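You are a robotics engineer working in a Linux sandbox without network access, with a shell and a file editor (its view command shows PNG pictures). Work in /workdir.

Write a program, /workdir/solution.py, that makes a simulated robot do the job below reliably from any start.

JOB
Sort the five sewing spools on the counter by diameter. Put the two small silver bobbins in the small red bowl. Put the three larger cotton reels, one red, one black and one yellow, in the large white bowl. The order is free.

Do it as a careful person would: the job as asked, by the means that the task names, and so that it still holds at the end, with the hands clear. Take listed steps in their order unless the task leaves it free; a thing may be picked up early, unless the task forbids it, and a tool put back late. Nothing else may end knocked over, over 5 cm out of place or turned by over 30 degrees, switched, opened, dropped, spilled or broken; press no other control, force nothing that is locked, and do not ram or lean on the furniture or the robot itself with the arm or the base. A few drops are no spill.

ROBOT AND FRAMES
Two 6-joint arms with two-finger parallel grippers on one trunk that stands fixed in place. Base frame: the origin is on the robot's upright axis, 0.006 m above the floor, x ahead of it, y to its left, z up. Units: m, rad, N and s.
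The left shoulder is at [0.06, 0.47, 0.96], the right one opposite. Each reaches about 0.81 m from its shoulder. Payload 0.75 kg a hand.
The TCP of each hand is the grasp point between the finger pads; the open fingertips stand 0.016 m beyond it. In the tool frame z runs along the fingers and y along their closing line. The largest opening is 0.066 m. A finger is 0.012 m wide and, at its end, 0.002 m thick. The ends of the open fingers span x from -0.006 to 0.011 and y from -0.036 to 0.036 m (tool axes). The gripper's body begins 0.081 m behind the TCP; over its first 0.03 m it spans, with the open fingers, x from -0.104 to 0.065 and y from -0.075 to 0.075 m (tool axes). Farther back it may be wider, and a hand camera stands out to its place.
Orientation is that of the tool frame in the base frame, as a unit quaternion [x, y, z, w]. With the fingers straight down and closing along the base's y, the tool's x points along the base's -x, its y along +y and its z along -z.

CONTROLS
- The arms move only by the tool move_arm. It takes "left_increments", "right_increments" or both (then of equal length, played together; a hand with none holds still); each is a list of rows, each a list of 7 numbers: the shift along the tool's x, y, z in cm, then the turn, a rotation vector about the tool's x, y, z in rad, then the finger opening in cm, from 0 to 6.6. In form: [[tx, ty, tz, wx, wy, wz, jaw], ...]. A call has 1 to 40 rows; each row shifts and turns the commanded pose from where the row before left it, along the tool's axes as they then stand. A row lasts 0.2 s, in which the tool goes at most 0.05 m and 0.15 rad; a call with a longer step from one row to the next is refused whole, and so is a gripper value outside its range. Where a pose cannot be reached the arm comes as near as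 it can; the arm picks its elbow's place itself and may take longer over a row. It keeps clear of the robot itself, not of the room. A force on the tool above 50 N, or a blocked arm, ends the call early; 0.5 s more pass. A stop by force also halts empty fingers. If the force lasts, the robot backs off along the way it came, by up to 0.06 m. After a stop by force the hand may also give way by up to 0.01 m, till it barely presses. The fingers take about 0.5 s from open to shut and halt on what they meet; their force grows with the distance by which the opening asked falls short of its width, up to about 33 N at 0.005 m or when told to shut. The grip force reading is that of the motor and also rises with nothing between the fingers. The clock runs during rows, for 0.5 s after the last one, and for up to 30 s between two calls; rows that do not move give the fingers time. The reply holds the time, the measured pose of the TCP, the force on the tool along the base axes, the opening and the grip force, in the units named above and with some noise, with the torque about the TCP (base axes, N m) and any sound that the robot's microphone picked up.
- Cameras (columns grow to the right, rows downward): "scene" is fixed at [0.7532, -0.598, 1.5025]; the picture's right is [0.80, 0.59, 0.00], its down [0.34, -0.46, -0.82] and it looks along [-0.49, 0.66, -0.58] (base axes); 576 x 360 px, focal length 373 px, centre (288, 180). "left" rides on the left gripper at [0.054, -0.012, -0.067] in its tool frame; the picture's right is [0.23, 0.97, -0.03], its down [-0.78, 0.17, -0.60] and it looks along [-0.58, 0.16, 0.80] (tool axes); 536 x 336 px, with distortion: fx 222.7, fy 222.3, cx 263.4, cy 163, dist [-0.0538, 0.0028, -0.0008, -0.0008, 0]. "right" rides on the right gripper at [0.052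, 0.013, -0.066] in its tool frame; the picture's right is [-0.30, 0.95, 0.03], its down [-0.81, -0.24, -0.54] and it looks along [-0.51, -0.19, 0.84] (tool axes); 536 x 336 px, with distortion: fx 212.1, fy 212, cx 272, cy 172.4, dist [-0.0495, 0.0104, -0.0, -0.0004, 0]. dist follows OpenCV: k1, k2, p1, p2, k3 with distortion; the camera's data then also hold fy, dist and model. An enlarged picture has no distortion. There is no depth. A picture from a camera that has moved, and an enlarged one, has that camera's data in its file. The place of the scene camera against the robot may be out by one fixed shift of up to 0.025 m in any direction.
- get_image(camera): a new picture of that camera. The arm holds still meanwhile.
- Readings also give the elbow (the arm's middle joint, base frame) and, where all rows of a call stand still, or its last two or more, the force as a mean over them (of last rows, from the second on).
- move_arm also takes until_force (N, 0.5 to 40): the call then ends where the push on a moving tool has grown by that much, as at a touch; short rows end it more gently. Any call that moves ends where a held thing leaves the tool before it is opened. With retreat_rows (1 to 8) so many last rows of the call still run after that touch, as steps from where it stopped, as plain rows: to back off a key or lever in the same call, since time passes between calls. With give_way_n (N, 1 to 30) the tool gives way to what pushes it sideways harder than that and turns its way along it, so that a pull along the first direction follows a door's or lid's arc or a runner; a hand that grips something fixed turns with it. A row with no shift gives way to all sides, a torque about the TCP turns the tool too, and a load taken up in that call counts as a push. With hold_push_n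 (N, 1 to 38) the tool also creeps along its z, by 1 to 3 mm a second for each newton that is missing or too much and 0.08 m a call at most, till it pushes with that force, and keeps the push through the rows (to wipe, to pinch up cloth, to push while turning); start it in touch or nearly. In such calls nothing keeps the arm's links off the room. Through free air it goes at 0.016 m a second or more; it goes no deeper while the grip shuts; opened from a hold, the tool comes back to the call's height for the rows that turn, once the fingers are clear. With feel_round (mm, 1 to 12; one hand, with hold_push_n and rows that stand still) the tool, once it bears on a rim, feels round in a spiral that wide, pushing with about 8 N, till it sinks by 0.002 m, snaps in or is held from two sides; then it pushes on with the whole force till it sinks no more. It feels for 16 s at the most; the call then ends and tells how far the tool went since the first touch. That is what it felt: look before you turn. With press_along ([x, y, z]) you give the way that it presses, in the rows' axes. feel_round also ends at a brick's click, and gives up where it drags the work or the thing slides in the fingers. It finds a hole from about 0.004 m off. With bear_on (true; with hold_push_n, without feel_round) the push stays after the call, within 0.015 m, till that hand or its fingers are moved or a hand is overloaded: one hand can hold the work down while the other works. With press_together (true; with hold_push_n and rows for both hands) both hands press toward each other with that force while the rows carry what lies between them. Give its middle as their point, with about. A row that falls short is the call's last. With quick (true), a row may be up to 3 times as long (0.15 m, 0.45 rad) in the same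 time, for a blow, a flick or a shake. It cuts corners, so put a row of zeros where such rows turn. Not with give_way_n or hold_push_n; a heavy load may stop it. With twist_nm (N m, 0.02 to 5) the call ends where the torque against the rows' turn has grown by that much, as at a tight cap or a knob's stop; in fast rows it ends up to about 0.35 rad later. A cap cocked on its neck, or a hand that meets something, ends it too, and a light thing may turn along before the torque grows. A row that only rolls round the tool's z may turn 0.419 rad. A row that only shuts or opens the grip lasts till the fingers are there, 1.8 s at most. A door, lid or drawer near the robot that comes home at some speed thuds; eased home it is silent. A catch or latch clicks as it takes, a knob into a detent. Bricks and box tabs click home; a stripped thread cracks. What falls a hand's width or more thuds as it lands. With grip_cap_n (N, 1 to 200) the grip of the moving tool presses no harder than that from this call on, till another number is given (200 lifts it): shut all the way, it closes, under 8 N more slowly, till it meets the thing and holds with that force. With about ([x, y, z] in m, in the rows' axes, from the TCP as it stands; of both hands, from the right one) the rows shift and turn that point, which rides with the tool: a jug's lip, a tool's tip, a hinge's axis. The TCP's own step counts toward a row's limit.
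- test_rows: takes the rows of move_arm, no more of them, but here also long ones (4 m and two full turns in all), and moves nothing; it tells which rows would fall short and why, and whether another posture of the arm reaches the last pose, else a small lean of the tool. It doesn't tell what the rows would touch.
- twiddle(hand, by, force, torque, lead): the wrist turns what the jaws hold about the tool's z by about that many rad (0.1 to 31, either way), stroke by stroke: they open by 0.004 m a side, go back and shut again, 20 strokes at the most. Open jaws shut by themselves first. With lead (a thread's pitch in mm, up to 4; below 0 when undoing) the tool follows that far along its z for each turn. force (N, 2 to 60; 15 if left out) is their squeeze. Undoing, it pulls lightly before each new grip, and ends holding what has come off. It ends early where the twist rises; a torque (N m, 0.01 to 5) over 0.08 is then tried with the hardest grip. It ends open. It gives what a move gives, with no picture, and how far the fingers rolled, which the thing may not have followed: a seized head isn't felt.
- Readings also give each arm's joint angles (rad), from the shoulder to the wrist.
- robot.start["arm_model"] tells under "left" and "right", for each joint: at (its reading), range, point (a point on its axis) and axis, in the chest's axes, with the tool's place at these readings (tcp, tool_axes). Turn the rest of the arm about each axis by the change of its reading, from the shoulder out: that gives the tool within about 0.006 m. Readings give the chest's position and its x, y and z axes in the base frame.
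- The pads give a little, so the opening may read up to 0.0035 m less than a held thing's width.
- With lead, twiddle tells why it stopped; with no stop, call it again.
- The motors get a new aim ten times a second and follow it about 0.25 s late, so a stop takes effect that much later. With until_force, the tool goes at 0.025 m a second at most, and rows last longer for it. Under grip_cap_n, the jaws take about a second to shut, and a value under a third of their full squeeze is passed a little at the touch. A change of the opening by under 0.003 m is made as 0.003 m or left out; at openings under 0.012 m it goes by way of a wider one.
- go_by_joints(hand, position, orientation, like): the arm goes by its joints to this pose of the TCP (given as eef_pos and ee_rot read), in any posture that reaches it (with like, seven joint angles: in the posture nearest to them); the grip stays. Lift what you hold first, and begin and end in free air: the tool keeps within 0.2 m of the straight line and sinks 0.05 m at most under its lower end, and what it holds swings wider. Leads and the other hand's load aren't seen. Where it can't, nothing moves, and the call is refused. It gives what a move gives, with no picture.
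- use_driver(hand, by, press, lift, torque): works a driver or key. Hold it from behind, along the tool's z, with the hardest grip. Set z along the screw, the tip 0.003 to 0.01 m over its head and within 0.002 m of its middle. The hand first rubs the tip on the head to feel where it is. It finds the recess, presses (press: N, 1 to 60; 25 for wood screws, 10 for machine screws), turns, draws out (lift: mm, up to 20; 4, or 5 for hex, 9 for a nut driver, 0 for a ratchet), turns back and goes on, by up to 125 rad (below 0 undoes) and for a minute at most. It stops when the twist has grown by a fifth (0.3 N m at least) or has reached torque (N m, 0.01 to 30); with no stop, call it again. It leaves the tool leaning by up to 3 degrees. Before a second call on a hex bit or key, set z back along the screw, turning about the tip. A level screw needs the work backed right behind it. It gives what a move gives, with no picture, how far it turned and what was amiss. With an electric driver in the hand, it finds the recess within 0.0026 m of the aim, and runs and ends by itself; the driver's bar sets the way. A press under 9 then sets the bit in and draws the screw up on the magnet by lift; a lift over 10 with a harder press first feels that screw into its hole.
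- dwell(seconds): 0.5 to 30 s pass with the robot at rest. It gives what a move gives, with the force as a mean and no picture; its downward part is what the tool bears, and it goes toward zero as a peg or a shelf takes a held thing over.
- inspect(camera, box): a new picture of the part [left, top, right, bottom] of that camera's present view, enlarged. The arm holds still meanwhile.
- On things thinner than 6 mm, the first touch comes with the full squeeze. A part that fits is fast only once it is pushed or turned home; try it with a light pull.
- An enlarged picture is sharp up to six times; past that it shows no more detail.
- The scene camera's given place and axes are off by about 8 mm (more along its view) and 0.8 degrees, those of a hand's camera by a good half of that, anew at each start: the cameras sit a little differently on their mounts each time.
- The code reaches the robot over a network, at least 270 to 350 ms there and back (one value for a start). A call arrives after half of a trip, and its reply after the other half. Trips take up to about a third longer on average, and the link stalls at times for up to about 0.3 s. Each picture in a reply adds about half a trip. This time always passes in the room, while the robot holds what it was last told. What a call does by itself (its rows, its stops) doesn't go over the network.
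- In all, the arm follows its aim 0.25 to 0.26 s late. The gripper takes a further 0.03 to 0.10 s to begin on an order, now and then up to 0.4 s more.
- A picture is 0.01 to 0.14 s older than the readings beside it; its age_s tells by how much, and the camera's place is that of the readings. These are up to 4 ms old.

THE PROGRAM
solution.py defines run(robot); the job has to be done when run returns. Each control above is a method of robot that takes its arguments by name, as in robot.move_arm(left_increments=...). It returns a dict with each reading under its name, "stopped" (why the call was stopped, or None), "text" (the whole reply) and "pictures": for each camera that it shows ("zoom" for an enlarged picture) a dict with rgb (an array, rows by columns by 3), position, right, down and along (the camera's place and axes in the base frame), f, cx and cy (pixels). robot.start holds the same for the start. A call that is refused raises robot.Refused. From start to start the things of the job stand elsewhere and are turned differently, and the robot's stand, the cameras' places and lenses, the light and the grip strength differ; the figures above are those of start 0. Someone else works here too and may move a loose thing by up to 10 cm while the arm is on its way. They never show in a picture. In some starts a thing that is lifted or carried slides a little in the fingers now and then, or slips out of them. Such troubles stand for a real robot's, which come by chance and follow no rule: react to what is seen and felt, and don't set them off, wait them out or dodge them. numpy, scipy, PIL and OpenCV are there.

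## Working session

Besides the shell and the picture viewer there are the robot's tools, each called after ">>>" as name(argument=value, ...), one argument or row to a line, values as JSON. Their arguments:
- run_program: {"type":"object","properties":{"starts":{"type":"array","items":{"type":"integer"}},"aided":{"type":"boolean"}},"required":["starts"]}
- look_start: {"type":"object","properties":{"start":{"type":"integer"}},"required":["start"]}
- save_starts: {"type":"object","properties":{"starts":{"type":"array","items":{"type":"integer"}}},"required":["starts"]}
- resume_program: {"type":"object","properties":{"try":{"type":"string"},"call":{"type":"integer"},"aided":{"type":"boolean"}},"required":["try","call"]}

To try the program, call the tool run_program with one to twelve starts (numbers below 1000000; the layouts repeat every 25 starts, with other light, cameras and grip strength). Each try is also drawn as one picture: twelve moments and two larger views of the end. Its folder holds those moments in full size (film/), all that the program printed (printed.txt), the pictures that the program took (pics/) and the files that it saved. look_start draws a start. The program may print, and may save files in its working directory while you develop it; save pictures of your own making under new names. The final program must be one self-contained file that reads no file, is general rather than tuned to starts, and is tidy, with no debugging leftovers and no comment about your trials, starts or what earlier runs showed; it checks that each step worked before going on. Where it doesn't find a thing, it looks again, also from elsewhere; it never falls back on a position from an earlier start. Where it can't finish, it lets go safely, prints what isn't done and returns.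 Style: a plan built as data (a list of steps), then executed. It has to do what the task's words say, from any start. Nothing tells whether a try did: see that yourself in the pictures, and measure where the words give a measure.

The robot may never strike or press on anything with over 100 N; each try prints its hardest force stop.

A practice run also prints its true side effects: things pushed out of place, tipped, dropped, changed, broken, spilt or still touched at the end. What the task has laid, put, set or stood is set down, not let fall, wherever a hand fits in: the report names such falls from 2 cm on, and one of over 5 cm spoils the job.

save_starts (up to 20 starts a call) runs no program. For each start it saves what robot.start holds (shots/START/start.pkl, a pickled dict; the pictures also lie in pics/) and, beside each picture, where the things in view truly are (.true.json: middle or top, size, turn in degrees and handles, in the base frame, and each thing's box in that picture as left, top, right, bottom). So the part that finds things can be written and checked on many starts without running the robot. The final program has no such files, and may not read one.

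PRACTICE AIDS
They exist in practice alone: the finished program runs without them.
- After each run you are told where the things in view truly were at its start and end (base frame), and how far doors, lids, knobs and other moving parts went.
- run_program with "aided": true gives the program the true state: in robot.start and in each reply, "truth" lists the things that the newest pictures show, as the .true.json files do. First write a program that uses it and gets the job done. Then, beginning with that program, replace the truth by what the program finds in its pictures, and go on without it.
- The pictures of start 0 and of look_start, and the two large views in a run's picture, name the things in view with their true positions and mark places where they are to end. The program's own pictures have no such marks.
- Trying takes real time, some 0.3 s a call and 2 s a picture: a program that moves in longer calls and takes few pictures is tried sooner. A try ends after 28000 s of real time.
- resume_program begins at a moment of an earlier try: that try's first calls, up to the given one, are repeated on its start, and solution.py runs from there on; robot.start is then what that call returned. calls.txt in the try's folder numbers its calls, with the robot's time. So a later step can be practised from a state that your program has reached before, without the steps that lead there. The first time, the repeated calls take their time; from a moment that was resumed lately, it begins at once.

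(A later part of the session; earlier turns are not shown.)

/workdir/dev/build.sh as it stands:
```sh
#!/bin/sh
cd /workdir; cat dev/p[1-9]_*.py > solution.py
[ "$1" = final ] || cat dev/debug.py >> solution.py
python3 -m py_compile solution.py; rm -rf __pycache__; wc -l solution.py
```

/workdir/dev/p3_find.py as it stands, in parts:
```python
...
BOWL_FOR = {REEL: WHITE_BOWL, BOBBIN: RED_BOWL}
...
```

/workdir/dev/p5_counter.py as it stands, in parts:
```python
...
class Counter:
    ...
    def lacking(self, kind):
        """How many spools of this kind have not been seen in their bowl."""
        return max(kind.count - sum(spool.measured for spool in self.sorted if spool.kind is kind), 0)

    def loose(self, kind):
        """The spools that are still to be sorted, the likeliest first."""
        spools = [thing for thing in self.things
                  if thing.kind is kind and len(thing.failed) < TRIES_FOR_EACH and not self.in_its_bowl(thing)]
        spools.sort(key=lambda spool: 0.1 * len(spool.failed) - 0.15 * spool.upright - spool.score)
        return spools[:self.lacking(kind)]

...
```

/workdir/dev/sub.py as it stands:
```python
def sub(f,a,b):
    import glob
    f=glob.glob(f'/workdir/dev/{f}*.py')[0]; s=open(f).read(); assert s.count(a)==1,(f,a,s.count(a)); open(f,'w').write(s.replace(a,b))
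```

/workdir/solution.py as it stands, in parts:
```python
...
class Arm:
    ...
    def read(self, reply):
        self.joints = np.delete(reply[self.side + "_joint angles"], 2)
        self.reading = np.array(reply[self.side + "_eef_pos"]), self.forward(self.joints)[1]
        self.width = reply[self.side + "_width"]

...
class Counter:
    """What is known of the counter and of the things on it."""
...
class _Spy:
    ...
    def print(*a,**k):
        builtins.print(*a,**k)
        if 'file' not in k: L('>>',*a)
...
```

```bash
cd /workdir; dev/build.sh final; awk 'length>120{print FILENAME": "FNR": "length}' solution.py; python3 -m pyflakes solution.py 2>&1 | head; python3 - <<'EOF'
import ast,re,collections
src=open('/workdir/solution.py').read(); t=ast.parse(src)
names=collections.Counter(re.findall(r'[A-Za-z_]\w*',re.sub(r'""".*?"""|#.*?$','',src,flags=re.S|re.M)))
for n in ast.walk(t):
    if isinstance(n,(ast.FunctionDef,ast.ClassDef)) and names[n.name]<2: print('unused def',n.name)
    if isinstance(n,ast.FunctionDef):
        loads={x.id for x in ast.walk(n) if isinstance(x,ast.Name) and isinstance(x.ctx,ast.Load)}
        stores={x.id for x in ast.walk(n) if isinstance(x,ast.Name) and isinstance(x.ctx,ast.Store)}|{a.arg for a in n.args.args}
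        for s in stores-loads-{'_','self'}: print('unused local',n.name,s)
for n in t.body:
    if isinstance(n,ast.Assign):
        for x in ast.walk(n.targets[0]):
            if isinstance(x,ast.Name) and names[x.id]<2: print('unused const',x.id)
st={x.attr for x in ast.walk(t) if isinstance(x,ast.Attribute) and isinstance(x.ctx,ast.Store)}
ld={x.attr for x in ast.walk(t) if isinstance(x,ast.Attribute) and isinstance(x.ctx,ast.Load)}
print('unused attrs',st-ld)
EOF
grep -n "#" solution.py | grep -v "# ----" | cut -c1-170; grep -n -i "start\b\|trial\|debug\|earlier run\|truth\|open(" solution.py | cut -c1-140
```

```text
1577 solution.py
solution.py: 1109: 121
python3.13: No module named pyflakes
unused def __str__
unused local survey step
unused local put hand
unused const CUBE
unused attrs set()
14:SQUEEZE = 12  # N
254:        self.crowded = False  # spools stand so close here that only their tops can be relied on
462:    inside: tuple = ()  # a bowl's inner (radius, height), from its middle out
473:LINING_RADIUS = 0.0383  # where the red bowl's pale inside meets its red rim
485:    doubt: np.ndarray = None  # deviations of the fit: across, across and along the sight, then three turns
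486:    measured: bool = False  # whether a hand's camera has seen it from close by
487:    failed: list = field(default_factory=list)  # the tool axes of each vain try to pick it up
671:        # On its rim, a bobbin looks like a piece of any long edge, so it has to stand alone.
718:OFFSET_SPREAD = np.radians([0.4, 0.5, 2.2, 1.3, 1.9])  # how far the joints after the first may be misread
728:        self.spool = self.held = None  # what it took last; the same in the tool frame, while it is held
894:    MARGINS = ((0.0, 12.0), (0.004, 3.0), (0.008, 1.0), (0.014, 0.3))  # (room kept, cost of lacking it)
971:    width: float = 0.0  # of the spool between the fingers
1017:    least = 15 if spool.kind is BOBBIN else 0  # thin flanges dig into pads that meet them squarely
1061:SURE = {BOBBIN: 0.65, REEL: 0.7, RED_BOWL: 0.7, WHITE_BOWL: 0.7}  # least score of a thing seen from close by
1072:        self.level = self.ahead[2]  # a first guess, till the hands' cameras have measured it
1073:        self.things = []  # bowls and loose spools
1074:        self.sorted = []  # spools in their bowl
1076:        self.footing = []  # places that are known to bear something
1077:        self.mistaken = []  # what turned out to be something else
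1078:        self.fallen = set()  # kinds of spool that may lie on their sides
1152:            if np.linalg.norm(seen.centre - view.eye) > 0.15:  # too far for its size to tell its distance
1218:        least = SURE[kind] - 0.18 * bool(hand.held)  # a held spool hides much of a bowl
1281:CRAMPED = 5  # the cost of a grasp from which on the gripper may touch other things
1287:    action: str  # a method of Job
1290:    taker: Hand = None  # the hand that takes a spool on from the counter, if it does not go straight to its bowl
68:        model = robot.start["arm_model"][side]
69:        points = np.array(model["point"] + [model["tcp"]]) + robot.start["chest position"]
80:        self.read(robot.start)
159:    def line(self, start, end, step):
161:        turn = turn_of(end[1] @ start[1].T)
162:        count = int(max(np.linalg.norm(end[0] - start[0]) / step, np.linalg.norm(turn) / 0.09)) + 1
163:        path = [self.posture(start[0] + s * (end[0] - start[0]), turned(s * turn) @ start[1])
167:    def sweep(self, start, end, step):
169:        poses = [self.forward(q) for q in np.linspace(start, end, 9)]
173:        return list(np.linspace(start, end, count + 1)[1:])
208:        (start, start_axes), (end, end_axes) = self.aim, self.forward(q)
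210:        count = int(max(np.linalg.norm(end - start) / 0.048, np.linalg.norm(turn) / 0.145)) + 1
212:        return [[*(100 * (start_axes @ turned(turn * i / count)).T @ (end - start) / count),
731:        self.first_view = View(robot.start["pictures"][side])
1070:        self.scene_eye = np.array(robot.start["pictures"]["scene"]["position"])
1413:        terrain, (start, start_axes) = self.counter.terrain(), hand.pose
1417:            self.counter.below(start + s * (position - start)) + points @ (turned(s * turn) @ start_axes).T
1419:        if not hand.held and apart(start, position) > 0.12:
1422:        if start[2] < height - 0.004:
1423:            hand.move(*hand.raised(start, start_axes, height), 0.015)
```

```bash
cd /workdir/dev; cat > _e.py <<'EOF'
from sub import sub
sub('p2','''CUBE = np.array(list(product((-1, 1), repeat=3)))
''','')
sub('p6','''        hand, counter = step.hand, self.counter
        bowl = counter.bowl(BOWL_FOR[step.thing.kind])
''','''        counter = self.counter
        bowl = counter.bowl(BOWL_FOR[step.thing.kind])
''')
sub('p5','''        return {kind for kind in BOWL_FOR if sum(spool.score > least for spool in self.loose(kind)) < self.lacking(kind)}
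''','''        return {kind for kind in BOWL_FOR
                if sum(spool.score > least for spool in self.loose(kind)) < self.lacking(kind)}
''')
EOF
python3 _e.py; rm _e.py; ./build.sh; grep -B6 -A12 "does not reach there" ../runs/018_start72/log.txt | cut -c1-160
```

```text
1644 solution.py
[115 300s] SET_DOWN right cot [573. -16. 920.] s0.96 e left None
[115 300s]   release tilt 50 swing 0 open 35 cost 1.19 at [357.  19. 937.]
[117 308s]   carried at 166.2 w 26.2
[118 308s]   held: true - thought (tool) [-5.   3.6  1.8] tilt 2 thought 1
[118 308s]   release tilt 50 swing 0 open 35 cost 1.19 at [357.  19. 937.]
[119 313s]   carried at 96.7 w 26.0
[120 316s] >> Step set_down failed: the right arm does not reach there.
[122 318s] SET_DOWN right cot [573. -16. 920.] s0.96 e right None
[122 318s]   release tilt 50 swing -15 open 35 cost 0.90 at [357. -62. 937.]
[124 324s]   carried at 141.3 w 26.0
[125 324s]   held: true - thought (tool) [-9.5  5.1 -0.3] tilt 3 thought 1
[125 324s]   release tilt 50 swing -15 open 35 cost 0.90 at [357. -62. 937.]
[126 330s]   carried at 95.9 w 26.0
[128 333s]   settled [1.6 0.6 2. ] [ 0.3 -0.6  0.1]
[131 340s] PICK left cot [358. -61. 923.] s0.96 e None None
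[136 352s]   seen cot [355. -50. 923.] s0.96 err[-0.9 -0.4 -3.6] t0 level 900.5 skew [ 1.1  0.6 -0.2]
[136 352s]   grasp tilt 15 swing 0 open 53 cost 0.14 at [356. -52. 940.]
[139 359s]   seen cot [356. -50. 924.] s0.96 err[ 0.1 -0.4 -3. ] t0 level 900.4 skew [ 1.1  0.6 -0.4]
[141 367s]   settled [1.  1.1 0.1] [0.2 0.2 0.4]
```

>>> run_program(
  starts=[30,40,42,43,44,45,46,48,49,60,71,89],
  aided=true,
)

```text
start 30: the program ran to its end; ended at 548 s after 230 calls; force stops 0; side effects: none; picture: runs/023_start30/film.png
truly, at the start (base frame, m): bobbin middle [0.546, -0.151, 0.92], turned -5.0 degrees; dip bowl middle [0.587, -0.241, 0.935], turned -101.0 degrees; bobbin middle [0.49, 0.095, 0.92], turned -127.0 degrees; cotton reel middle [0.684, -0.083, 0.938], turned -42.0 degrees; cereal bowl middle [0.517, 0.214, 0.944], turned -178.0 degrees; cotton reel middle [0.592, 0.078, 0.938], turned -163.0 degrees; cotton reel middle [0.641, -0.152, 0.938], turned 63.0 degrees
truly, at the end (base frame, m): bobbin middle [0.605, -0.231, 0.927], turned 6.0 degrees; dip bowl middle [0.596, -0.235, 0.935], turned -99.0 degrees; bobbin middle [0.61, -0.228, 0.939], turned -170.0 degrees; cotton reel middle [0.505, 0.23, 0.945], turned -10.0 degrees; cereal bowl middle [0.517, 0.214, 0.944], turned -178.0 degrees; cotton reel middle [0.538, 0.212, 0.945], turned -140.0 degrees; cotton reel middle [0.505, 0.195, 0.945], turned 105.0 degrees
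truly, parts that move: baking cabinet top drawer slides from 0 (shut) to 420 (open) mm: 0 at the start, 0 to 0 on the way, 0 at the end
Step pick failed: the right arm does not reach there.
Step pick failed: the cotton reel is not where it was thought to be.
calls 230 clock 547.8 cpu 147

start 40: the program ran to its end; ended at 433 s after 205 calls; force stops 0; side effects: none; picture: runs/023_start40/film.png
truly, at the start (base frame, m): bobbin middle [0.597, -0.179, 0.906], turned 81.0 degrees; dip bowl middle [0.548, -0.289, 0.921], turned -155.0 degrees; bobbin middle [0.405, -0.009, 0.906], turned 53.0 degrees; cotton reel middle [0.457, 0.008, 0.924], turned 93.0 degrees; cereal bowl middle [0.468, 0.198, 0.93], turned 105.0 degrees; cotton reel middle [0.474, -0.114, 0.924], turned -3.0 degrees; cotton reel middle [0.587, -0.025, 0.924], turned -100.0 degrees
truly, at the end (base frame, m): bobbin middle [0.541, -0.292, 0.913], turned 100.0 degrees; dip bowl middle [0.55, -0.288, 0.921], turned -156.0 degrees; bobbin middle [0.562, -0.283, 0.913], turned 21.0 degrees; cotton reel middle [0.456, 0.179, 0.931], turned 166.0 degrees; cereal bowl middle [0.468, 0.199, 0.93], turned 105.0 degrees; cotton reel middle [0.488, 0.194, 0.931], turned 46.0 degrees; cotton reel middle [0.458, 0.218, 0.931], turned -90.0 degrees; egg middle [0.67, -0.498, 0.937], turned 180.0 degrees; egg middle [0.679, -0.446, 0.936], turned 130.0 degrees; egg middle [0.688, -0.394, 0.936], turned 78.0 degrees
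truly, parts that move: baking cabinet top drawer slides from 0 (shut) to 420 (open) mm: 39.3 at the start, 39.3 to 39.3 on the way, 39.3 at the end
Step pick failed: the right hand missed the bobbin.
calls 205 clock 432.5 cpu 98

start 42: the program ran to its end; ended at 350 s after 169 calls; force stops 0; side effects: none; picture: runs/023_start42/film.png
truly, at the start (base frame, m): bobbin middle [0.492, -0.033, 0.914], turned -121.0 degrees; dip bowl middle [0.451, -0.237, 0.929], turned 5.0 degrees; bobbin middle [0.466, 0.067, 0.914], turned 151.0 degrees; cotton reel middle [0.661, 0.157, 0.933], turned 170.0 degrees; cereal bowl middle [0.438, 0.26, 0.938], turned 109.0 degrees; cotton reel middle [0.532, 0.117, 0.933], turned -10.0 degrees; cotton reel middle [0.427, 0.089, 0.933], turned 102.0 degrees; small water jug middle [0.627, -0.119, 0.944], turned 148.0 degrees; orange half middle [0.642, -0.012, 0.933], turned 66.0 degrees; egg middle [0.625, -0.272, 0.944], turned 83.0 degrees
truly, at the end (base frame, m): bobbin middle [0.443, -0.24, 0.922], turned -138.0 degrees; dip bowl middle [0.451, -0.235, 0.929], turned 6.0 degrees; bobbin middle [0.461, -0.229, 0.921], turned 128.0 degrees; cotton reel middle [0.426, 0.279, 0.94], turned 139.0 degrees; cereal bowl middle [0.438, 0.26, 0.938], turned 109.0 degrees; cotton reel middle [0.428, 0.241, 0.94], turned 40.0 degrees; cotton reel middle [0.458, 0.259, 0.94], turned 138.0 degrees; batter jug middle [0.601, -0.544, 0.959], turned 115.0 degrees; egg middle [0.615, -0.378, 0.945], turned -176.0 degrees; egg middle [0.62, -0.325, 0.945], turned 134.0 degrees; egg middle [0.625, -0.272, 0.944], turned 83.0 degrees; egg tray middle [0.647, -0.328, 0.916], turned -95.0 degrees
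truly, parts that move: baking cabinet top drawer slides from 0 (shut) to 420 (open) mm: 0 at the start, 0 to 0 on the way, 0 at the end; milk frother start button slides from 0 (shut) to 2 (open) mm: -0 at the start, -0 to -0 on the way, -0 at the end
calls 169 clock 349.8 cpu 85

start 43: the program ran to its end; ended at 361 s after 175 calls; force stops 0; side effects: none; picture: runs/023_start43/film.png
truly, at the start (base frame, m): bobbin middle [0.387, -0.046, 0.924], turned 137.0 degrees; dip bowl middle [0.533, -0.16, 0.939], turned -147.0 degrees; bobbin middle [0.576, 0.207, 0.924], turned 174.0 degrees; cotton reel middle [0.573, 0.25, 0.943], turned -109.0 degrees; cereal bowl middle [0.43, 0.3, 0.948], turned 18.0 degrees; cotton reel middle [0.603, 0.156, 0.943], turned -6.0 degrees; cotton reel middle [0.584, 0.03, 0.943], turned -2.0 degrees; batter jug middle [0.692, -0.46, 0.969], turned 119.0 degrees
truly, at the end (base frame, m): bobbin middle [0.541, -0.151, 0.931], turned 119.0 degrees; dip bowl middle [0.531, -0.159, 0.939], turned -146.0 degrees; bobbin middle [0.523, -0.164, 0.932], turned 133.0 degrees; cotton reel middle [0.448, 0.3, 0.95], turned -94.0 degrees; cereal bowl middle [0.427, 0.3, 0.948], turned 19.0 degrees; cotton reel middle [0.419, 0.281, 0.95], turned 57.0 degrees; cotton reel middle [0.414, 0.318, 0.95], turned -14.0 degrees; single origin pod middle [0.644, 0.483, 0.937], turned -166.0 degrees; decaf pod middle [0.657, 0.527, 0.937], turned 154.0 degrees; intense pod middle [0.67, 0.571, 0.937], turned 114.0 degrees; batter jug middle [0.692, -0.46, 0.969], turned 119.0 degrees; single origin pod middle [0.688, 0.47, 0.937], turned -6.0 degrees
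truly, parts that move: baking cabinet top drawer slides from 0 (shut) to 420 (open) mm: 67.3 at the start, 67.3 to 67.3 on the way, 67.3 at the end
calls 175 clock 360.4 cpu 80

start 44: the program ran to its end; ended at 412 s after 190 calls; force stops 0; side effects: none; picture: runs/023_start44/film.png
truly, at the start (base frame, m): bobbin middle [0.436, 0.094, 0.908], turned -173.0 degrees; dip bowl middle [0.471, -0.137, 0.922], turned -179.0 degrees; bobbin middle [0.332, 0.178, 0.908], turned 56.0 degrees; cotton reel middle [0.379, 0.157, 0.926], turned 67.0 degrees; cereal bowl middle [0.434, 0.366, 0.932], turned 10.0 degrees; cotton reel middle [0.536, 0.05, 0.926], turned 57.0 degrees; cotton reel middle [0.544, 0.148, 0.926], turned -76.0 degrees; milk jug middle [0.576, 0.288, 0.95], turned -178.0 degrees; egg middle [0.577, -0.354, 0.938], turned -174.0 degrees; batter jug middle [0.607, -0.506, 0.952], turned 117.0 degrees; egg middle [0.58, -0.3, 0.938], turned 137.0 degrees; egg middle [0.583, -0.247, 0.938], turned 85.0 degrees; egg tray middle [0.607, -0.303, 0.91], turned -93.0 degrees; egg middle [0.634, -0.304, 0.939], turned -73.0 degrees
truly, at the end (base frame, m): bobbin middle [0.468, -0.139, 0.92], turned 145.0 degrees; dip bowl middle [0.475, -0.134, 0.922], turned 178.0 degrees; bobbin middle [0.484, -0.126, 0.915], turned 23.0 degrees; cotton reel middle [0.454, 0.37, 0.933], turned 113.0 degrees; cereal bowl middle [0.434, 0.366, 0.932], turned 10.0 degrees; cotton reel middle [0.42, 0.381, 0.933], turned 54.0 degrees; cotton reel middle [0.428, 0.345, 0.933], turned -26.0 degrees; mild pod middle [0.54, 0.587, 0.921], turned 130.0 degrees; intense pod middle [0.57, 0.552, 0.921], turned 170.0 degrees; egg middle [0.577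, -0.354, 0.938], turned -174.0 degrees; decaf pod middle [0.599, 0.517, 0.921], turned -150.0 degrees; batter jug middle [0.607, -0.506, 0.952], turned 117.0 degrees; mild pod middle [0.575, 0.617, 0.921], turned -70.0 degrees; milk jug middle [0.576, 0.288, 0.95], turned -178.0 degrees; intense pod middle [0.605, 0.582, 0.921], turned -30.0 degrees; pod tray middle [0.602, 0.55, 0.908], turned -50.0 degrees
truly, parts that move: baking cabinet top drawer slides from 0 (shut) to 420 (open) mm: 0 at the start, 0 to 0 on the way, 0 at the end
Step pick failed: a better look has ruled out one cotton reel.
calls 190 clock 412.1 cpu 89

start 45: the program ran to its end; ended at 353 s after 172 calls; force stops 0; side effects: none; picture: runs/023_start45/film.png
truly, at the start (base frame, m): bobbin middle [0.39, 0.033, 0.908], turned -105.0 degrees; dip bowl middle [0.453, -0.093, 0.923], turned -173.0 degrees; bobbin middle [0.439, 0.107, 0.908], turned 18.0 degrees; cotton reel middle [0.539, 0.07, 0.926], turned -5.0 degrees; cereal bowl middle [0.378, 0.289, 0.932], turned 97.0 degrees; cotton reel middle [0.435, 0.042, 0.926], turned 139.0 degrees; cotton reel middle [0.595, 0.2, 0.926], turned 1.0 degrees; egg middle [0.541, -0.364, 0.939], turned -132.0 degrees; batter jug middle [0.58, -0.524, 0.952], turned 114.0 degrees; egg tray middle [0.529, -0.34, 0.91], turned -152.0 degrees; egg middle [0.588, -0.34, 0.939], turned 178.0 degrees; milk jug middle [0.644, 0.326, 0.95], turned -173.0 degrees; orange half middle [0.671, 0.056, 0.927], turned 84.0 degrees
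truly, at the end (base frame, m): bobbin middle [0.447, -0.099, 0.915], turned -96.0 degrees; dip bowl middle [0.453, -0.093, 0.923], turned -173.0 degrees; bobbin middle [0.462, -0.082, 0.915], turned -5.0 degrees; cotton reel middle [0.367, 0.309, 0.933], turned -30.0 degrees; cereal bowl middle [0.378, 0.289, 0.932], turned 97.0 degrees; cotton reel middle [0.395, 0.291, 0.933], turned 160.0 degrees; cotton reel middle [0.371, 0.274, 0.933], turned 71.0 degrees; egg middle [0.541, -0.364, 0.939], turned -132.0 degrees; batter jug middle [0.58, -0.524, 0.952], turned 114.0 degrees; egg tray middle [0.529, -0.34, 0.91], turned -152.0 degrees; egg middle [0.588, -0.34, 0.939], turned 178.0 degrees; single origin pod middle [0.632, 0.439, 0.921], turned -156.0 degrees; decaf pod middle [0.637, 0.485, 0.921], turned 164.0 degrees; intense pod middle [0.641, 0.531, 0.921], turned 124.0 degrees; mild pod middle [0.646, 0.576, 0.921], turned 84.0 degrees; milk jug middle [0.644, 0.326, 0.95], turned -173.0 degrees
truly, parts that move: milk frother start button slides from 0 (shut) to 2 (open) mm: -0 at the start, -0 to -0 on the way, -0 at the end; baking cabinet top drawer slides from 0 (shut) to 420 (open) mm: 0 at the start, 0 to 0 on the way, 0 at the end
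Step pick failed: the cotton reel has been moved.
calls 172 clock 352.5 cpu 83

start 46: the program ran to its end; ended at 285 s after 142 calls; force stops 0; side effects: none; picture: runs/023_start46/film.png
truly, at the start (base frame, m): bobbin middle [0.297, 0.123, 0.926], turned -147.0 degrees; dip bowl middle [0.36, -0.059, 0.94], turned -90.0 degrees; bobbin middle [0.279, 0.171, 0.926], turned -137.0 degrees; cotton reel middle [0.455, 0.213, 0.944], turned -138.0 degrees; cereal bowl middle [0.334, 0.384, 0.949], turned -104.0 degrees; cotton reel middle [0.435, 0.105, 0.944], turned -173.0 degrees; cotton reel middle [0.404, 0.262, 0.944], turned 97.0 degrees; milk jug middle [0.565, 0.347, 0.967], turned -126.0 degrees; orange half middle [0.585, 0.197, 0.945], turned 70.0 degrees; orange half middle [0.558, 0.121, 0.945], turned 70.0 degrees; fruit board middle [0.571, 0.159, 0.924], turned 70.0 degrees; single origin pod middle [0.506, 0.571, 0.939], turned -147.0 degrees; batter jug middle [0.67, -0.404, 0.97], turned 126.0 degrees; single origin pod middle [0.552, 0.573, 0.939], turned 13.0 degrees; decaf pod middle [0.504, 0.617, 0.939], turned 173.0 degrees; small glass middle [0.683, 0.351, 0.96], turned 50.0 degrees
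truly, at the end (base frame, m): bobbin middle [0.356, -0.053, 0.933], turned 163.0 degrees; dip bowl middle [0.361, -0.06, 0.94], turned -90.0 degrees; bobbin middle [0.366, -0.071, 0.933], turned -141.0 degrees; cotton reel middle [0.328, 0.363, 0.951], turned -78.0 degrees; cereal bowl middle [0.334, 0.384, 0.949], turned -104.0 degrees; cotton reel middle [0.322, 0.396, 0.951], turned 164.0 degrees; cotton reel middle [0.356, 0.388, 0.951], turned 128.0 degrees; single origin pod middle [0.506, 0.571, 0.939], turned -147.0 degrees; decaf pod middle [0.504, 0.617, 0.939], turned 173.0 degrees; single origin pod middle [0.552, 0.573, 0.939], turned 13.0 degrees; intense pod middle [0.502, 0.663, 0.939], turned 133.0 degrees; milk jug middle [0.565, 0.347, 0.967], turned -126.0 degrees; decaf pod middle [0.55, 0.619, 0.939], turned -27.0 degrees; pod tray middle [0.526, 0.641, 0.926], turned -87.0 degrees; mild pod middle [0.5, 0.709, 0.939], turned 93.0 degrees; intense pod middle [0.548, 0.665, 0.939], turned -67.0 degrees
truly, parts that move: baking cabinet top drawer slides from 0 (shut) to 420 (open) mm: 0 at the start, 0 to 0 on the way, 0 at the end
calls 142 clock 285.0 cpu 76

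start 48: the program ran to its end; ended at 430 s after 193 calls; force stops 0; side effects: none; picture: runs/023_start48/film.png
truly, at the start (base frame, m): bobbin middle [0.486, -0.173, 0.915], turned 156.0 degrees; dip bowl middle [0.491, -0.279, 0.929], turned -39.0 degrees; bobbin middle [0.464, -0.091, 0.915], turned -141.0 degrees; cotton reel middle [0.559, -0.188, 0.933], turned -115.0 degrees; cereal bowl middle [0.478, 0.135, 0.939], turned 76.0 degrees; cotton reel middle [0.551, -0.054, 0.933], turned 6.0 degrees; cotton reel middle [0.478, -0.039, 0.933], turned 89.0 degrees; mild pod middle [0.614, 0.354, 0.928], turned 137.0 degrees; fridge door middle [0.451, 0.848, 1.261], turned to 0.0 degrees (shut 0.0, open 112.0); mild pod middle [0.646, 0.388, 0.928], turned -63.0 degrees; orange half middle [0.669, -0.199, 0.934], turned 54.0 degrees; intense pod middle [0.648, 0.323, 0.928], turned 177.0 degrees
truly, at the end (base frame, m): bobbin middle [0.503, -0.271, 0.922], turned 76.0 degrees; dip bowl middle [0.492, -0.278, 0.929], turned -39.0 degrees; bobbin middle [0.48, -0.276, 0.922], turned 137.0 degrees; cotton reel middle [0.499, 0.127, 0.94], turned 17.0 degrees; cereal bowl middle [0.478, 0.135, 0.939], turned 76.0 degrees; cotton reel middle [0.481, 0.153, 0.94], turned 6.0 degrees; cotton reel middle [0.467, 0.119, 0.94], turned 159.0 degrees; egg middle [0.618, -0.542, 0.945], turned 154.0 degrees; mild pod middle [0.614, 0.354, 0.928], turned 137.0 degrees; egg middle [0.649, -0.498, 0.945], turned 104.0 degrees; fridge door middle [0.451, 0.848, 1.261], turned to 0.0 degrees (shut 0.0, open 112.0); mild pod middle [0.646, 0.388, 0.928], turned -63.0 degrees; egg middle [0.68, -0.455, 0.945], turned 52.0 degrees; intense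 pod middle [0.648, 0.323, 0.928], turned 177.0 degrees; egg tray middle [0.671, -0.515, 0.917], turned -126.0 degrees; egg middle [0.693, -0.53, 0.946], turned -106.0 degrees
truly, parts that move: fridge door turns from 0 (shut) to 112 (open) degrees: 0 at the start, 0 to 0 on the way, 0 at the end; baking cabinet top drawer slides from 0 (shut) to 420 (open) mm: 0 at the start, 0 to 0 on the way, 0 at the end
calls 193 clock 430.1 cpu 94

start 49: the program ran to its end; ended at 522 s after 224 calls; force stops 0; side effects: none; picture: runs/023_start49/film.png
truly, at the start (base frame, m): bobbin middle [0.459, -0.049, 0.921], turned -61.0 degrees; dip bowl middle [0.551, -0.207, 0.936], turned -48.0 degrees; bobbin middle [0.428, 0.188, 0.921], turned 169.0 degrees; cotton reel middle [0.559, -0.037, 0.939], turned 23.0 degrees; cereal bowl middle [0.518, 0.377, 0.945], turned -8.0 degrees; cotton reel middle [0.464, 0.069, 0.939], turned 134.0 degrees; cotton reel middle [0.611, 0.041, 0.939], turned -130.0 degrees
truly, at the end (base frame, m): bobbin middle [0.546, -0.209, 0.929], turned -94.0 degrees; dip bowl middle [0.551, -0.207, 0.936], turned -49.0 degrees; bobbin middle [0.562, -0.201, 0.928], turned 135.0 degrees; cotton reel middle [0.513, 0.355, 0.946], turned 112.0 degrees; cereal bowl middle [0.518, 0.377, 0.945], turned -8.0 degrees; cotton reel middle [0.535, 0.383, 0.946], turned 163.0 degrees; cotton reel middle [0.502, 0.391, 0.946], turned -175.0 degrees; mild pod middle [0.609, 0.54, 0.934], turned 109.0 degrees; intense pod middle [0.624, 0.497, 0.934], turned 149.0 degrees; decaf pod middle [0.639, 0.453, 0.934], turned -171.0 degrees; single origin pod middle [0.654, 0.41, 0.934], turned -131.0 degrees; mild pod middle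 [0.652, 0.555, 0.934], turned -91.0 degrees; pod tray middle [0.653, 0.483, 0.921], turned -71.0 degrees; egg middle [0.669, -0.402, 0.952], turned -162.0 degrees; intense pod middle [0.667, 0.512, 0.934], turned -51.0 degrees; egg middle [0.662, -0.349, 0.951], turned 148.0 degrees
truly, parts that move: baking cabinet top drawer slides from 0 (shut) to 420 (open) mm: 74.7 at the start, 74.7 to 74.7 on the way, 74.7 at the end
Step pick failed: the cotton reel is not where it was thought to be.
calls 224 clock 521.9 cpu 163

start 60: the program ran to its end; ended at 313 s after 147 calls; force stops 0; side effects: none; picture: runs/023_start60/film.png
truly, at the start (base frame, m): bobbin middle [0.287, -0.733, 0.926], turned 105.0 degrees; dip bowl middle [0.208, -0.641, 0.94], turned -102.0 degrees; bobbin middle [0.488, -0.464, 0.926], turned 115.0 degrees; cotton reel middle [0.383, -0.55, 0.944], turned -5.0 degrees; cereal bowl middle [0.582, -0.324, 0.949], turned 51.0 degrees; cotton reel middle [0.458, -0.667, 0.944], turned -51.0 degrees; cotton reel middle [0.373, -0.682, 0.944], turned -108.0 degrees
truly, at the end (base frame, m): bobbin middle [0.217, -0.649, 0.933], turned 105.0 degrees; dip bowl middle [0.209, -0.641, 0.94], turned -101.0 degrees; bobbin middle [0.209, -0.637, 0.934], turned 55.0 degrees; cotton reel middle [0.601, -0.31, 0.951], turned 41.0 degrees; cereal bowl middle [0.582, -0.324, 0.949], turned 51.0 degrees; cotton reel middle [0.564, -0.318, 0.951], turned -75.0 degrees; cotton reel middle [0.589, -0.345, 0.951], turned -32.0 degrees; orange half middle [0.556, -0.622, 0.945], turned 88.0 degrees; fruit board middle [0.554, -0.662, 0.924], turned 88.0 degrees; milk jug middle [0.635, -0.489, 0.967], turned 136.0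 degrees; orange half middle [0.553, -0.702, 0.945], turned 88.0 degrees
truly, parts that move: baking cabinet top drawer slides from 0 (shut) to 420 (open) mm: 60.7 at the start, 60.7 to 60.7 on the way, 60.7 at the end
calls 147 clock 312.4 cpu 84

start 71: the program ran to its end; ended at 282 s after 146 calls; force stops 0; side effects: none; picture: runs/023_start71/film.png
truly, at the start (base frame, m): bobbin middle [0.297, 0.123, 0.926], turned -147.0 degrees; dip bowl middle [0.36, -0.059, 0.94], turned -90.0 degrees; bobbin middle [0.279, 0.171, 0.926], turned -137.0 degrees; cotton reel middle [0.455, 0.213, 0.944], turned -138.0 degrees; cereal bowl middle [0.334, 0.384, 0.949], turned -104.0 degrees; cotton reel middle [0.435, 0.105, 0.944], turned -173.0 degrees; cotton reel middle [0.404, 0.262, 0.944], turned 97.0 degrees; milk jug middle [0.565, 0.347, 0.967], turned -126.0 degrees; single origin pod middle [0.506, 0.571, 0.939], turned -147.0 degrees; decaf pod middle [0.504, 0.617, 0.939], turned 173.0 degrees; single origin pod middle [0.552, 0.573, 0.939], turned 13.0 degrees; decaf pod middle [0.55, 0.619, 0.939], turned -27.0 degrees; intense pod middle [0.502, 0.663, 0.939], turned 133.0 degrees; pod tray middle [0.526, 0.641, 0.926], turned -87.0 degrees; intense pod middle [0.548, 0.665, 0.939], turned -67.0 degrees; mild pod middle [0.5, 0.709, 0.939], turned 93.0 degrees
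truly, at the end (base frame, m): bobbin middle [0.365, -0.078, 0.945], turned -158.0 degrees; dip bowl middle [0.359, -0.062, 0.94], turned -92.0 degrees; bobbin middle [0.365, -0.071, 0.933], turned -142.0 degrees; cotton reel middle [0.325, 0.364, 0.951], turned -81.0 degrees; cereal bowl middle [0.334, 0.384, 0.949], turned -104.0 degrees; cotton reel middle [0.322, 0.397, 0.951], turned 166.0 degrees; cotton reel middle [0.353, 0.389, 0.951], turned 128.0 degrees; single origin pod middle [0.506, 0.571, 0.939], turned -147.0 degrees; decaf pod middle [0.504, 0.617, 0.939], turned 173.0 degrees; single origin pod middle [0.552, 0.573, 0.939], turned 13.0 degrees; intense pod middle [0.502, 0.663, 0.939], turned 133.0 degrees; milk jug middle [0.565, 0.347, 0.967], turned -126.0 degrees; decaf pod middle [0.55, 0.619, 0.939], turned -27.0 degrees; pod tray middle [0.526, 0.641, 0.926], turned -87.0 degrees; mild pod middle [0.5, 0.709, 0.939], turned 93.0 degrees; intense pod middle [0.548, 0.665, 0.939], turned -67.0 degrees
truly, parts that move: baking cabinet top drawer slides from 0 (shut) to 420 (open) mm: 0 at the start, 0 to 0 on the way, 0 at the end
Step pick failed: a better look has ruled out one bobbin.
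calls 146 clock 281.5 cpu 68

start 89: the program ran to its end; ended at 402 s after 191 calls; force stops 0; side effects: none; picture: runs/023_start89/film.png
truly, at the start (base frame, m): bobbin middle [0.532, -0.148, 0.917], turned 112.0 degrees; dip bowl middle [0.357, -0.175, 0.931], turned 163.0 degrees; bobbin middle [0.467, 0.088, 0.917], turned 107.0 degrees; cotton reel middle [0.553, 0.119, 0.935], turned 171.0 degrees; cereal bowl middle [0.41, 0.319, 0.94], turned 160.0 degrees; cotton reel middle [0.523, -0.074, 0.935], turned -126.0 degrees; cotton reel middle [0.377, 0.096, 0.935], turned -175.0 degrees; milk jug middle [0.581, 0.227, 0.958], turned 127.0 degrees; small water jug middle [0.601, -0.211, 0.946], turned -152.0 degrees; single origin pod middle [0.592, 0.369, 0.93], turned -147.0 degrees; orange half middle [0.628, -0.076, 0.936], turned 85.0 degrees; orange half middle [0.635, 0.003, 0.936], turned 85.0 degrees; fruit board middle [0.632, -0.036, 0.915], turned 85.0 degrees; decaf pod middle [0.59, 0.415, 0.93], turned 173.0 degrees; single origin pod middle [0.638, 0.372, 0.93], turned 13.0 degrees
truly, at the end (base frame, m): bobbin middle [0.345, -0.182, 0.924], turned 121.0 degrees; dip bowl middle [0.354, -0.175, 0.931], turned 161.0 degrees; bobbin middle [0.362, -0.169, 0.924], turned 70.0 degrees; cotton reel middle [0.402, 0.299, 0.942], turned -160.0 degrees; cereal bowl middle [0.41, 0.319, 0.94], turned 160.0 degrees; cotton reel middle [0.397, 0.335, 0.942], turned -90.0 degrees; cotton reel middle [0.432, 0.321, 0.942], turned -131.0 degrees; egg middle [0.591, -0.439, 0.947], turned -174.0 degrees; mild pod middle [0.584, 0.507, 0.93], turned 93.0 degrees; intense pod middle [0.587, 0.461, 0.93], turned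 133.0 degrees; egg middle [0.595, -0.386, 0.947], turned 136.0 degrees; decaf pod middle [0.59, 0.415, 0.93], turned 173.0 degrees; single origin pod middle [0.592, 0.369, 0.93], turned -147.0 degrees; egg middle [0.599, -0.333, 0.947], turned 84.0 degrees; pod tray middle [0.611, 0.44, 0.917], turned -87.0 degrees; batter jug middle [0.618, -0.591, 0.961], turned 116.0 degrees
truly, parts that move: baking cabinet top drawer slides from 0 (shut) to 420 (open) mm: 0 at the start, 0 to 0 on the way, 0 at the end
calls 191 clock 402.1 cpu 91
```

```bash
cd /workdir; grep -B5 -A3 "missed" runs/023_start40/log.txt | cut -c1-150; echo; grep -B4 -A3 "does not reach" runs/023_start30/log.txt | cut -c1-150; echo; grep -v carried runs/023_start30/log.txt | tail -26 | cut -c1-150
```

```text
[166 353s] PICK right bob [ 595. -182.  906.] s0.9 None None
[169 359s]   seen bob [ 596. -182.  906.] s0.93 err[-1.5 -2.7 -0.2] t0 level 900.3 off [ 0.1  0.1 -3.2  0.5 -0.1]
[169 359s]   grasp tilt 15 swing 0 open 44 cost 0.14 at [ 596. -182.  919.]
[172 364s]   seen bob [ 595. -182.  906.] s0.93 err[-2.4 -3.2  0.2] t0 level 900.3 off [ 0.1  0.1 -3.2  0.5 -0. ]
[174 370s]   settled [-0.8  0.7 -0.2] [0.1 0.  0.1]
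[176 375s] >> Step pick failed: the right hand missed the bobbin.
[176 375s]   grasp tilt 15 swing -20 open 44 cost 0.17 at [ 595. -182.  920.]
[176 375s] PICK right bob [ 595. -182.  906.] s0.9 None None
[179 380s]   seen bob [ 591. -113.  906.] s0.93 err[ 0.7 -2.4  0.2] t0 level 900.3 off [ 0.1  0.1 -3.2  0.5 -0. ]

[18 45s] PICK right cot [ 637. -162.  935.] s0.8 left None
[22 56s]   seen cot [ 643. -152.  931.] s0.96 err[ 1.6 -0.5 -7.1] t0 level 907.6 off [-0.1 -0.2  4.1 -1.5  0.8]
[22 56s]   grasp tilt 35 swing 40 open 53 cost 2.76 at [ 643. -153.  948.]
[25 64s]   seen cot [ 644. -150.  932.] s0.96 err[ 3.1  2.2 -5.8] t0 level 908.2 off [ 0.  -0.1  4.2 -1.9 -0.2]
[25 64s] >> Step pick failed: the right arm does not reach there.
[25 64s]   grasp tilt 45 swing 40 open 53 cost 4.35 at [ 644. -150.  948.]
[25 64s] PICK left cot [593.  77. 941.] s0.87 e None None
[30 82s]   seen cot [594.  76. 937.] s0.95 err[ 2.1 -1.9 -1.3] t0 level 913.6 off [0.1 0.1 0.7 0.7 0.5]

[188 451s]   settled [-0.4  0.2 -1.3] [0.  0.  0.1]
[190 456s]   took 20.0 [ 3.7 -0.  12.5]
[190 456s] SET_DOWN left bob [538.  66. 919.] s0.95 e right None
[190 456s]   release tilt 30 swing 15 open 27 cost 2.79 at [508. -34. 933.]
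[193 461s]   held: true - thought (tool) [ 1.6  2.7 -2.1] tilt 0 thought 0
[193 461s]   release tilt 30 swing 15 open 27 cost 2.98 at [504. -34. 933.]
[196 470s]   settled [ 0.7  0.8 -1. ] [ 0.2 -0.1  0.1]
[199 476s] PICK right bob [508. -35. 920.] s0.95 e None None
[204 489s]   seen bob [508. -34. 913.] s0.95 err[ 1.5 -2.6 -6.6] t0 level 909.1 off [ 0.1 -0.   4.3 -2.5  0.7]
[204 489s]   grasp tilt 20 swing 0 open 44 cost 0.25 at [507. -34. 927.]
[207 496s]   seen bob [509. -33. 914.] s0.95 err[ 2.7 -1.8 -5.5] t0 level 909.1 off [ 0.2 -0.   4.3 -2.6  0.7]
[209 503s]   settled [-0.6  1.1  0.2] [ 0.  -0.2  0.1]
[211 507s]   took 20.0 [ 4.2  0.  12.2]
[211 507s] PUT right bob [509. -33. 914.] s0.95 e None None
[211 507s]   release tilt 12 swing 0 open 27 cost 6.03 at [ 608. -229.  952.]
[214 513s]   held: true - thought (tool) [ 5.3  2.4 -5. ] tilt 3 thought 3
[215 513s]   seen red [ 602. -235.  931.] s0.98 err[ 6.5  0.4 -3.9] t0 level 909.2 off [ 0.1 -0.   4.3 -2.6  0.8]
[215 513s]   release tilt 12 swing 0 open 27 cost 5.98 at [ 616. -229.  951.]
[217 519s]   held: true - thought (tool) [ 6.   2.1 -6. ] tilt 2 thought 2
[218 519s]   seen red [ 603. -234.  931.] s0.98 err[ 6.6  0.9 -3.9] t0 level 909.3 off [ 0.1 -0.   4.3 -2.6  0.8]
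[218 519s]   release tilt 12 swing 0 open 27 cost 5.96 at [ 616. -228.  951.]
[221 529s]   settled [ 0.5 -1.  -0.2] [-0.1 -0.2 -0. ]
[224 535s] CHECK_BOWL right red [ 603. -234.  931.] s0.9 None None
[228 540s]   seen red [ 602. -235.  932.] s0.98 err[ 6.4  0.1 -3.5] t0 level 909.3 off [ 0.1 -0.   4.3 -2.5  0.8]
[229 540s]   in bowl: bob [ 608. -232.  926.] s0.88 err[ 3.  -0.5 -0.6] t0 | bob [ 613. -228.  940.] s0.95 err[ 3.  -0.5  1.1] t0
[230 548s] >> calls 230 clock 547.8 cpu 147
```

```bash
cd /workdir; dev/build.sh final; cp solution.py dev/final_v1.py; tail -20 solution.py; md5sum solution.py
```

```text
1577 solution.py
                getattr(self, step.action)(step)
            except self.troubles as trouble:
                print(f"Step {step.action} failed: {trouble}.")
                self.setbacks += 1
                return


def run(robot):
    job = Job(robot)
    for _ in range(ROUNDS):
        plan = job.plan()
        if not plan:
            break
        job.execute(plan)
    for hand in job.hands:
        job.execute(job.unloading_plan())
        job.execute([Step("withdraw", hand)])
    for kind, bowl_kind in BOWL_FOR.items():
        if job.counter.lacking(kind):
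            print(f"Not done: {job.counter.lacking(kind)} {kind.name}(s) not seen in the {bowl_kind.name}.")
d799f05f44977142913e55d6d669adfc  solution.py
```

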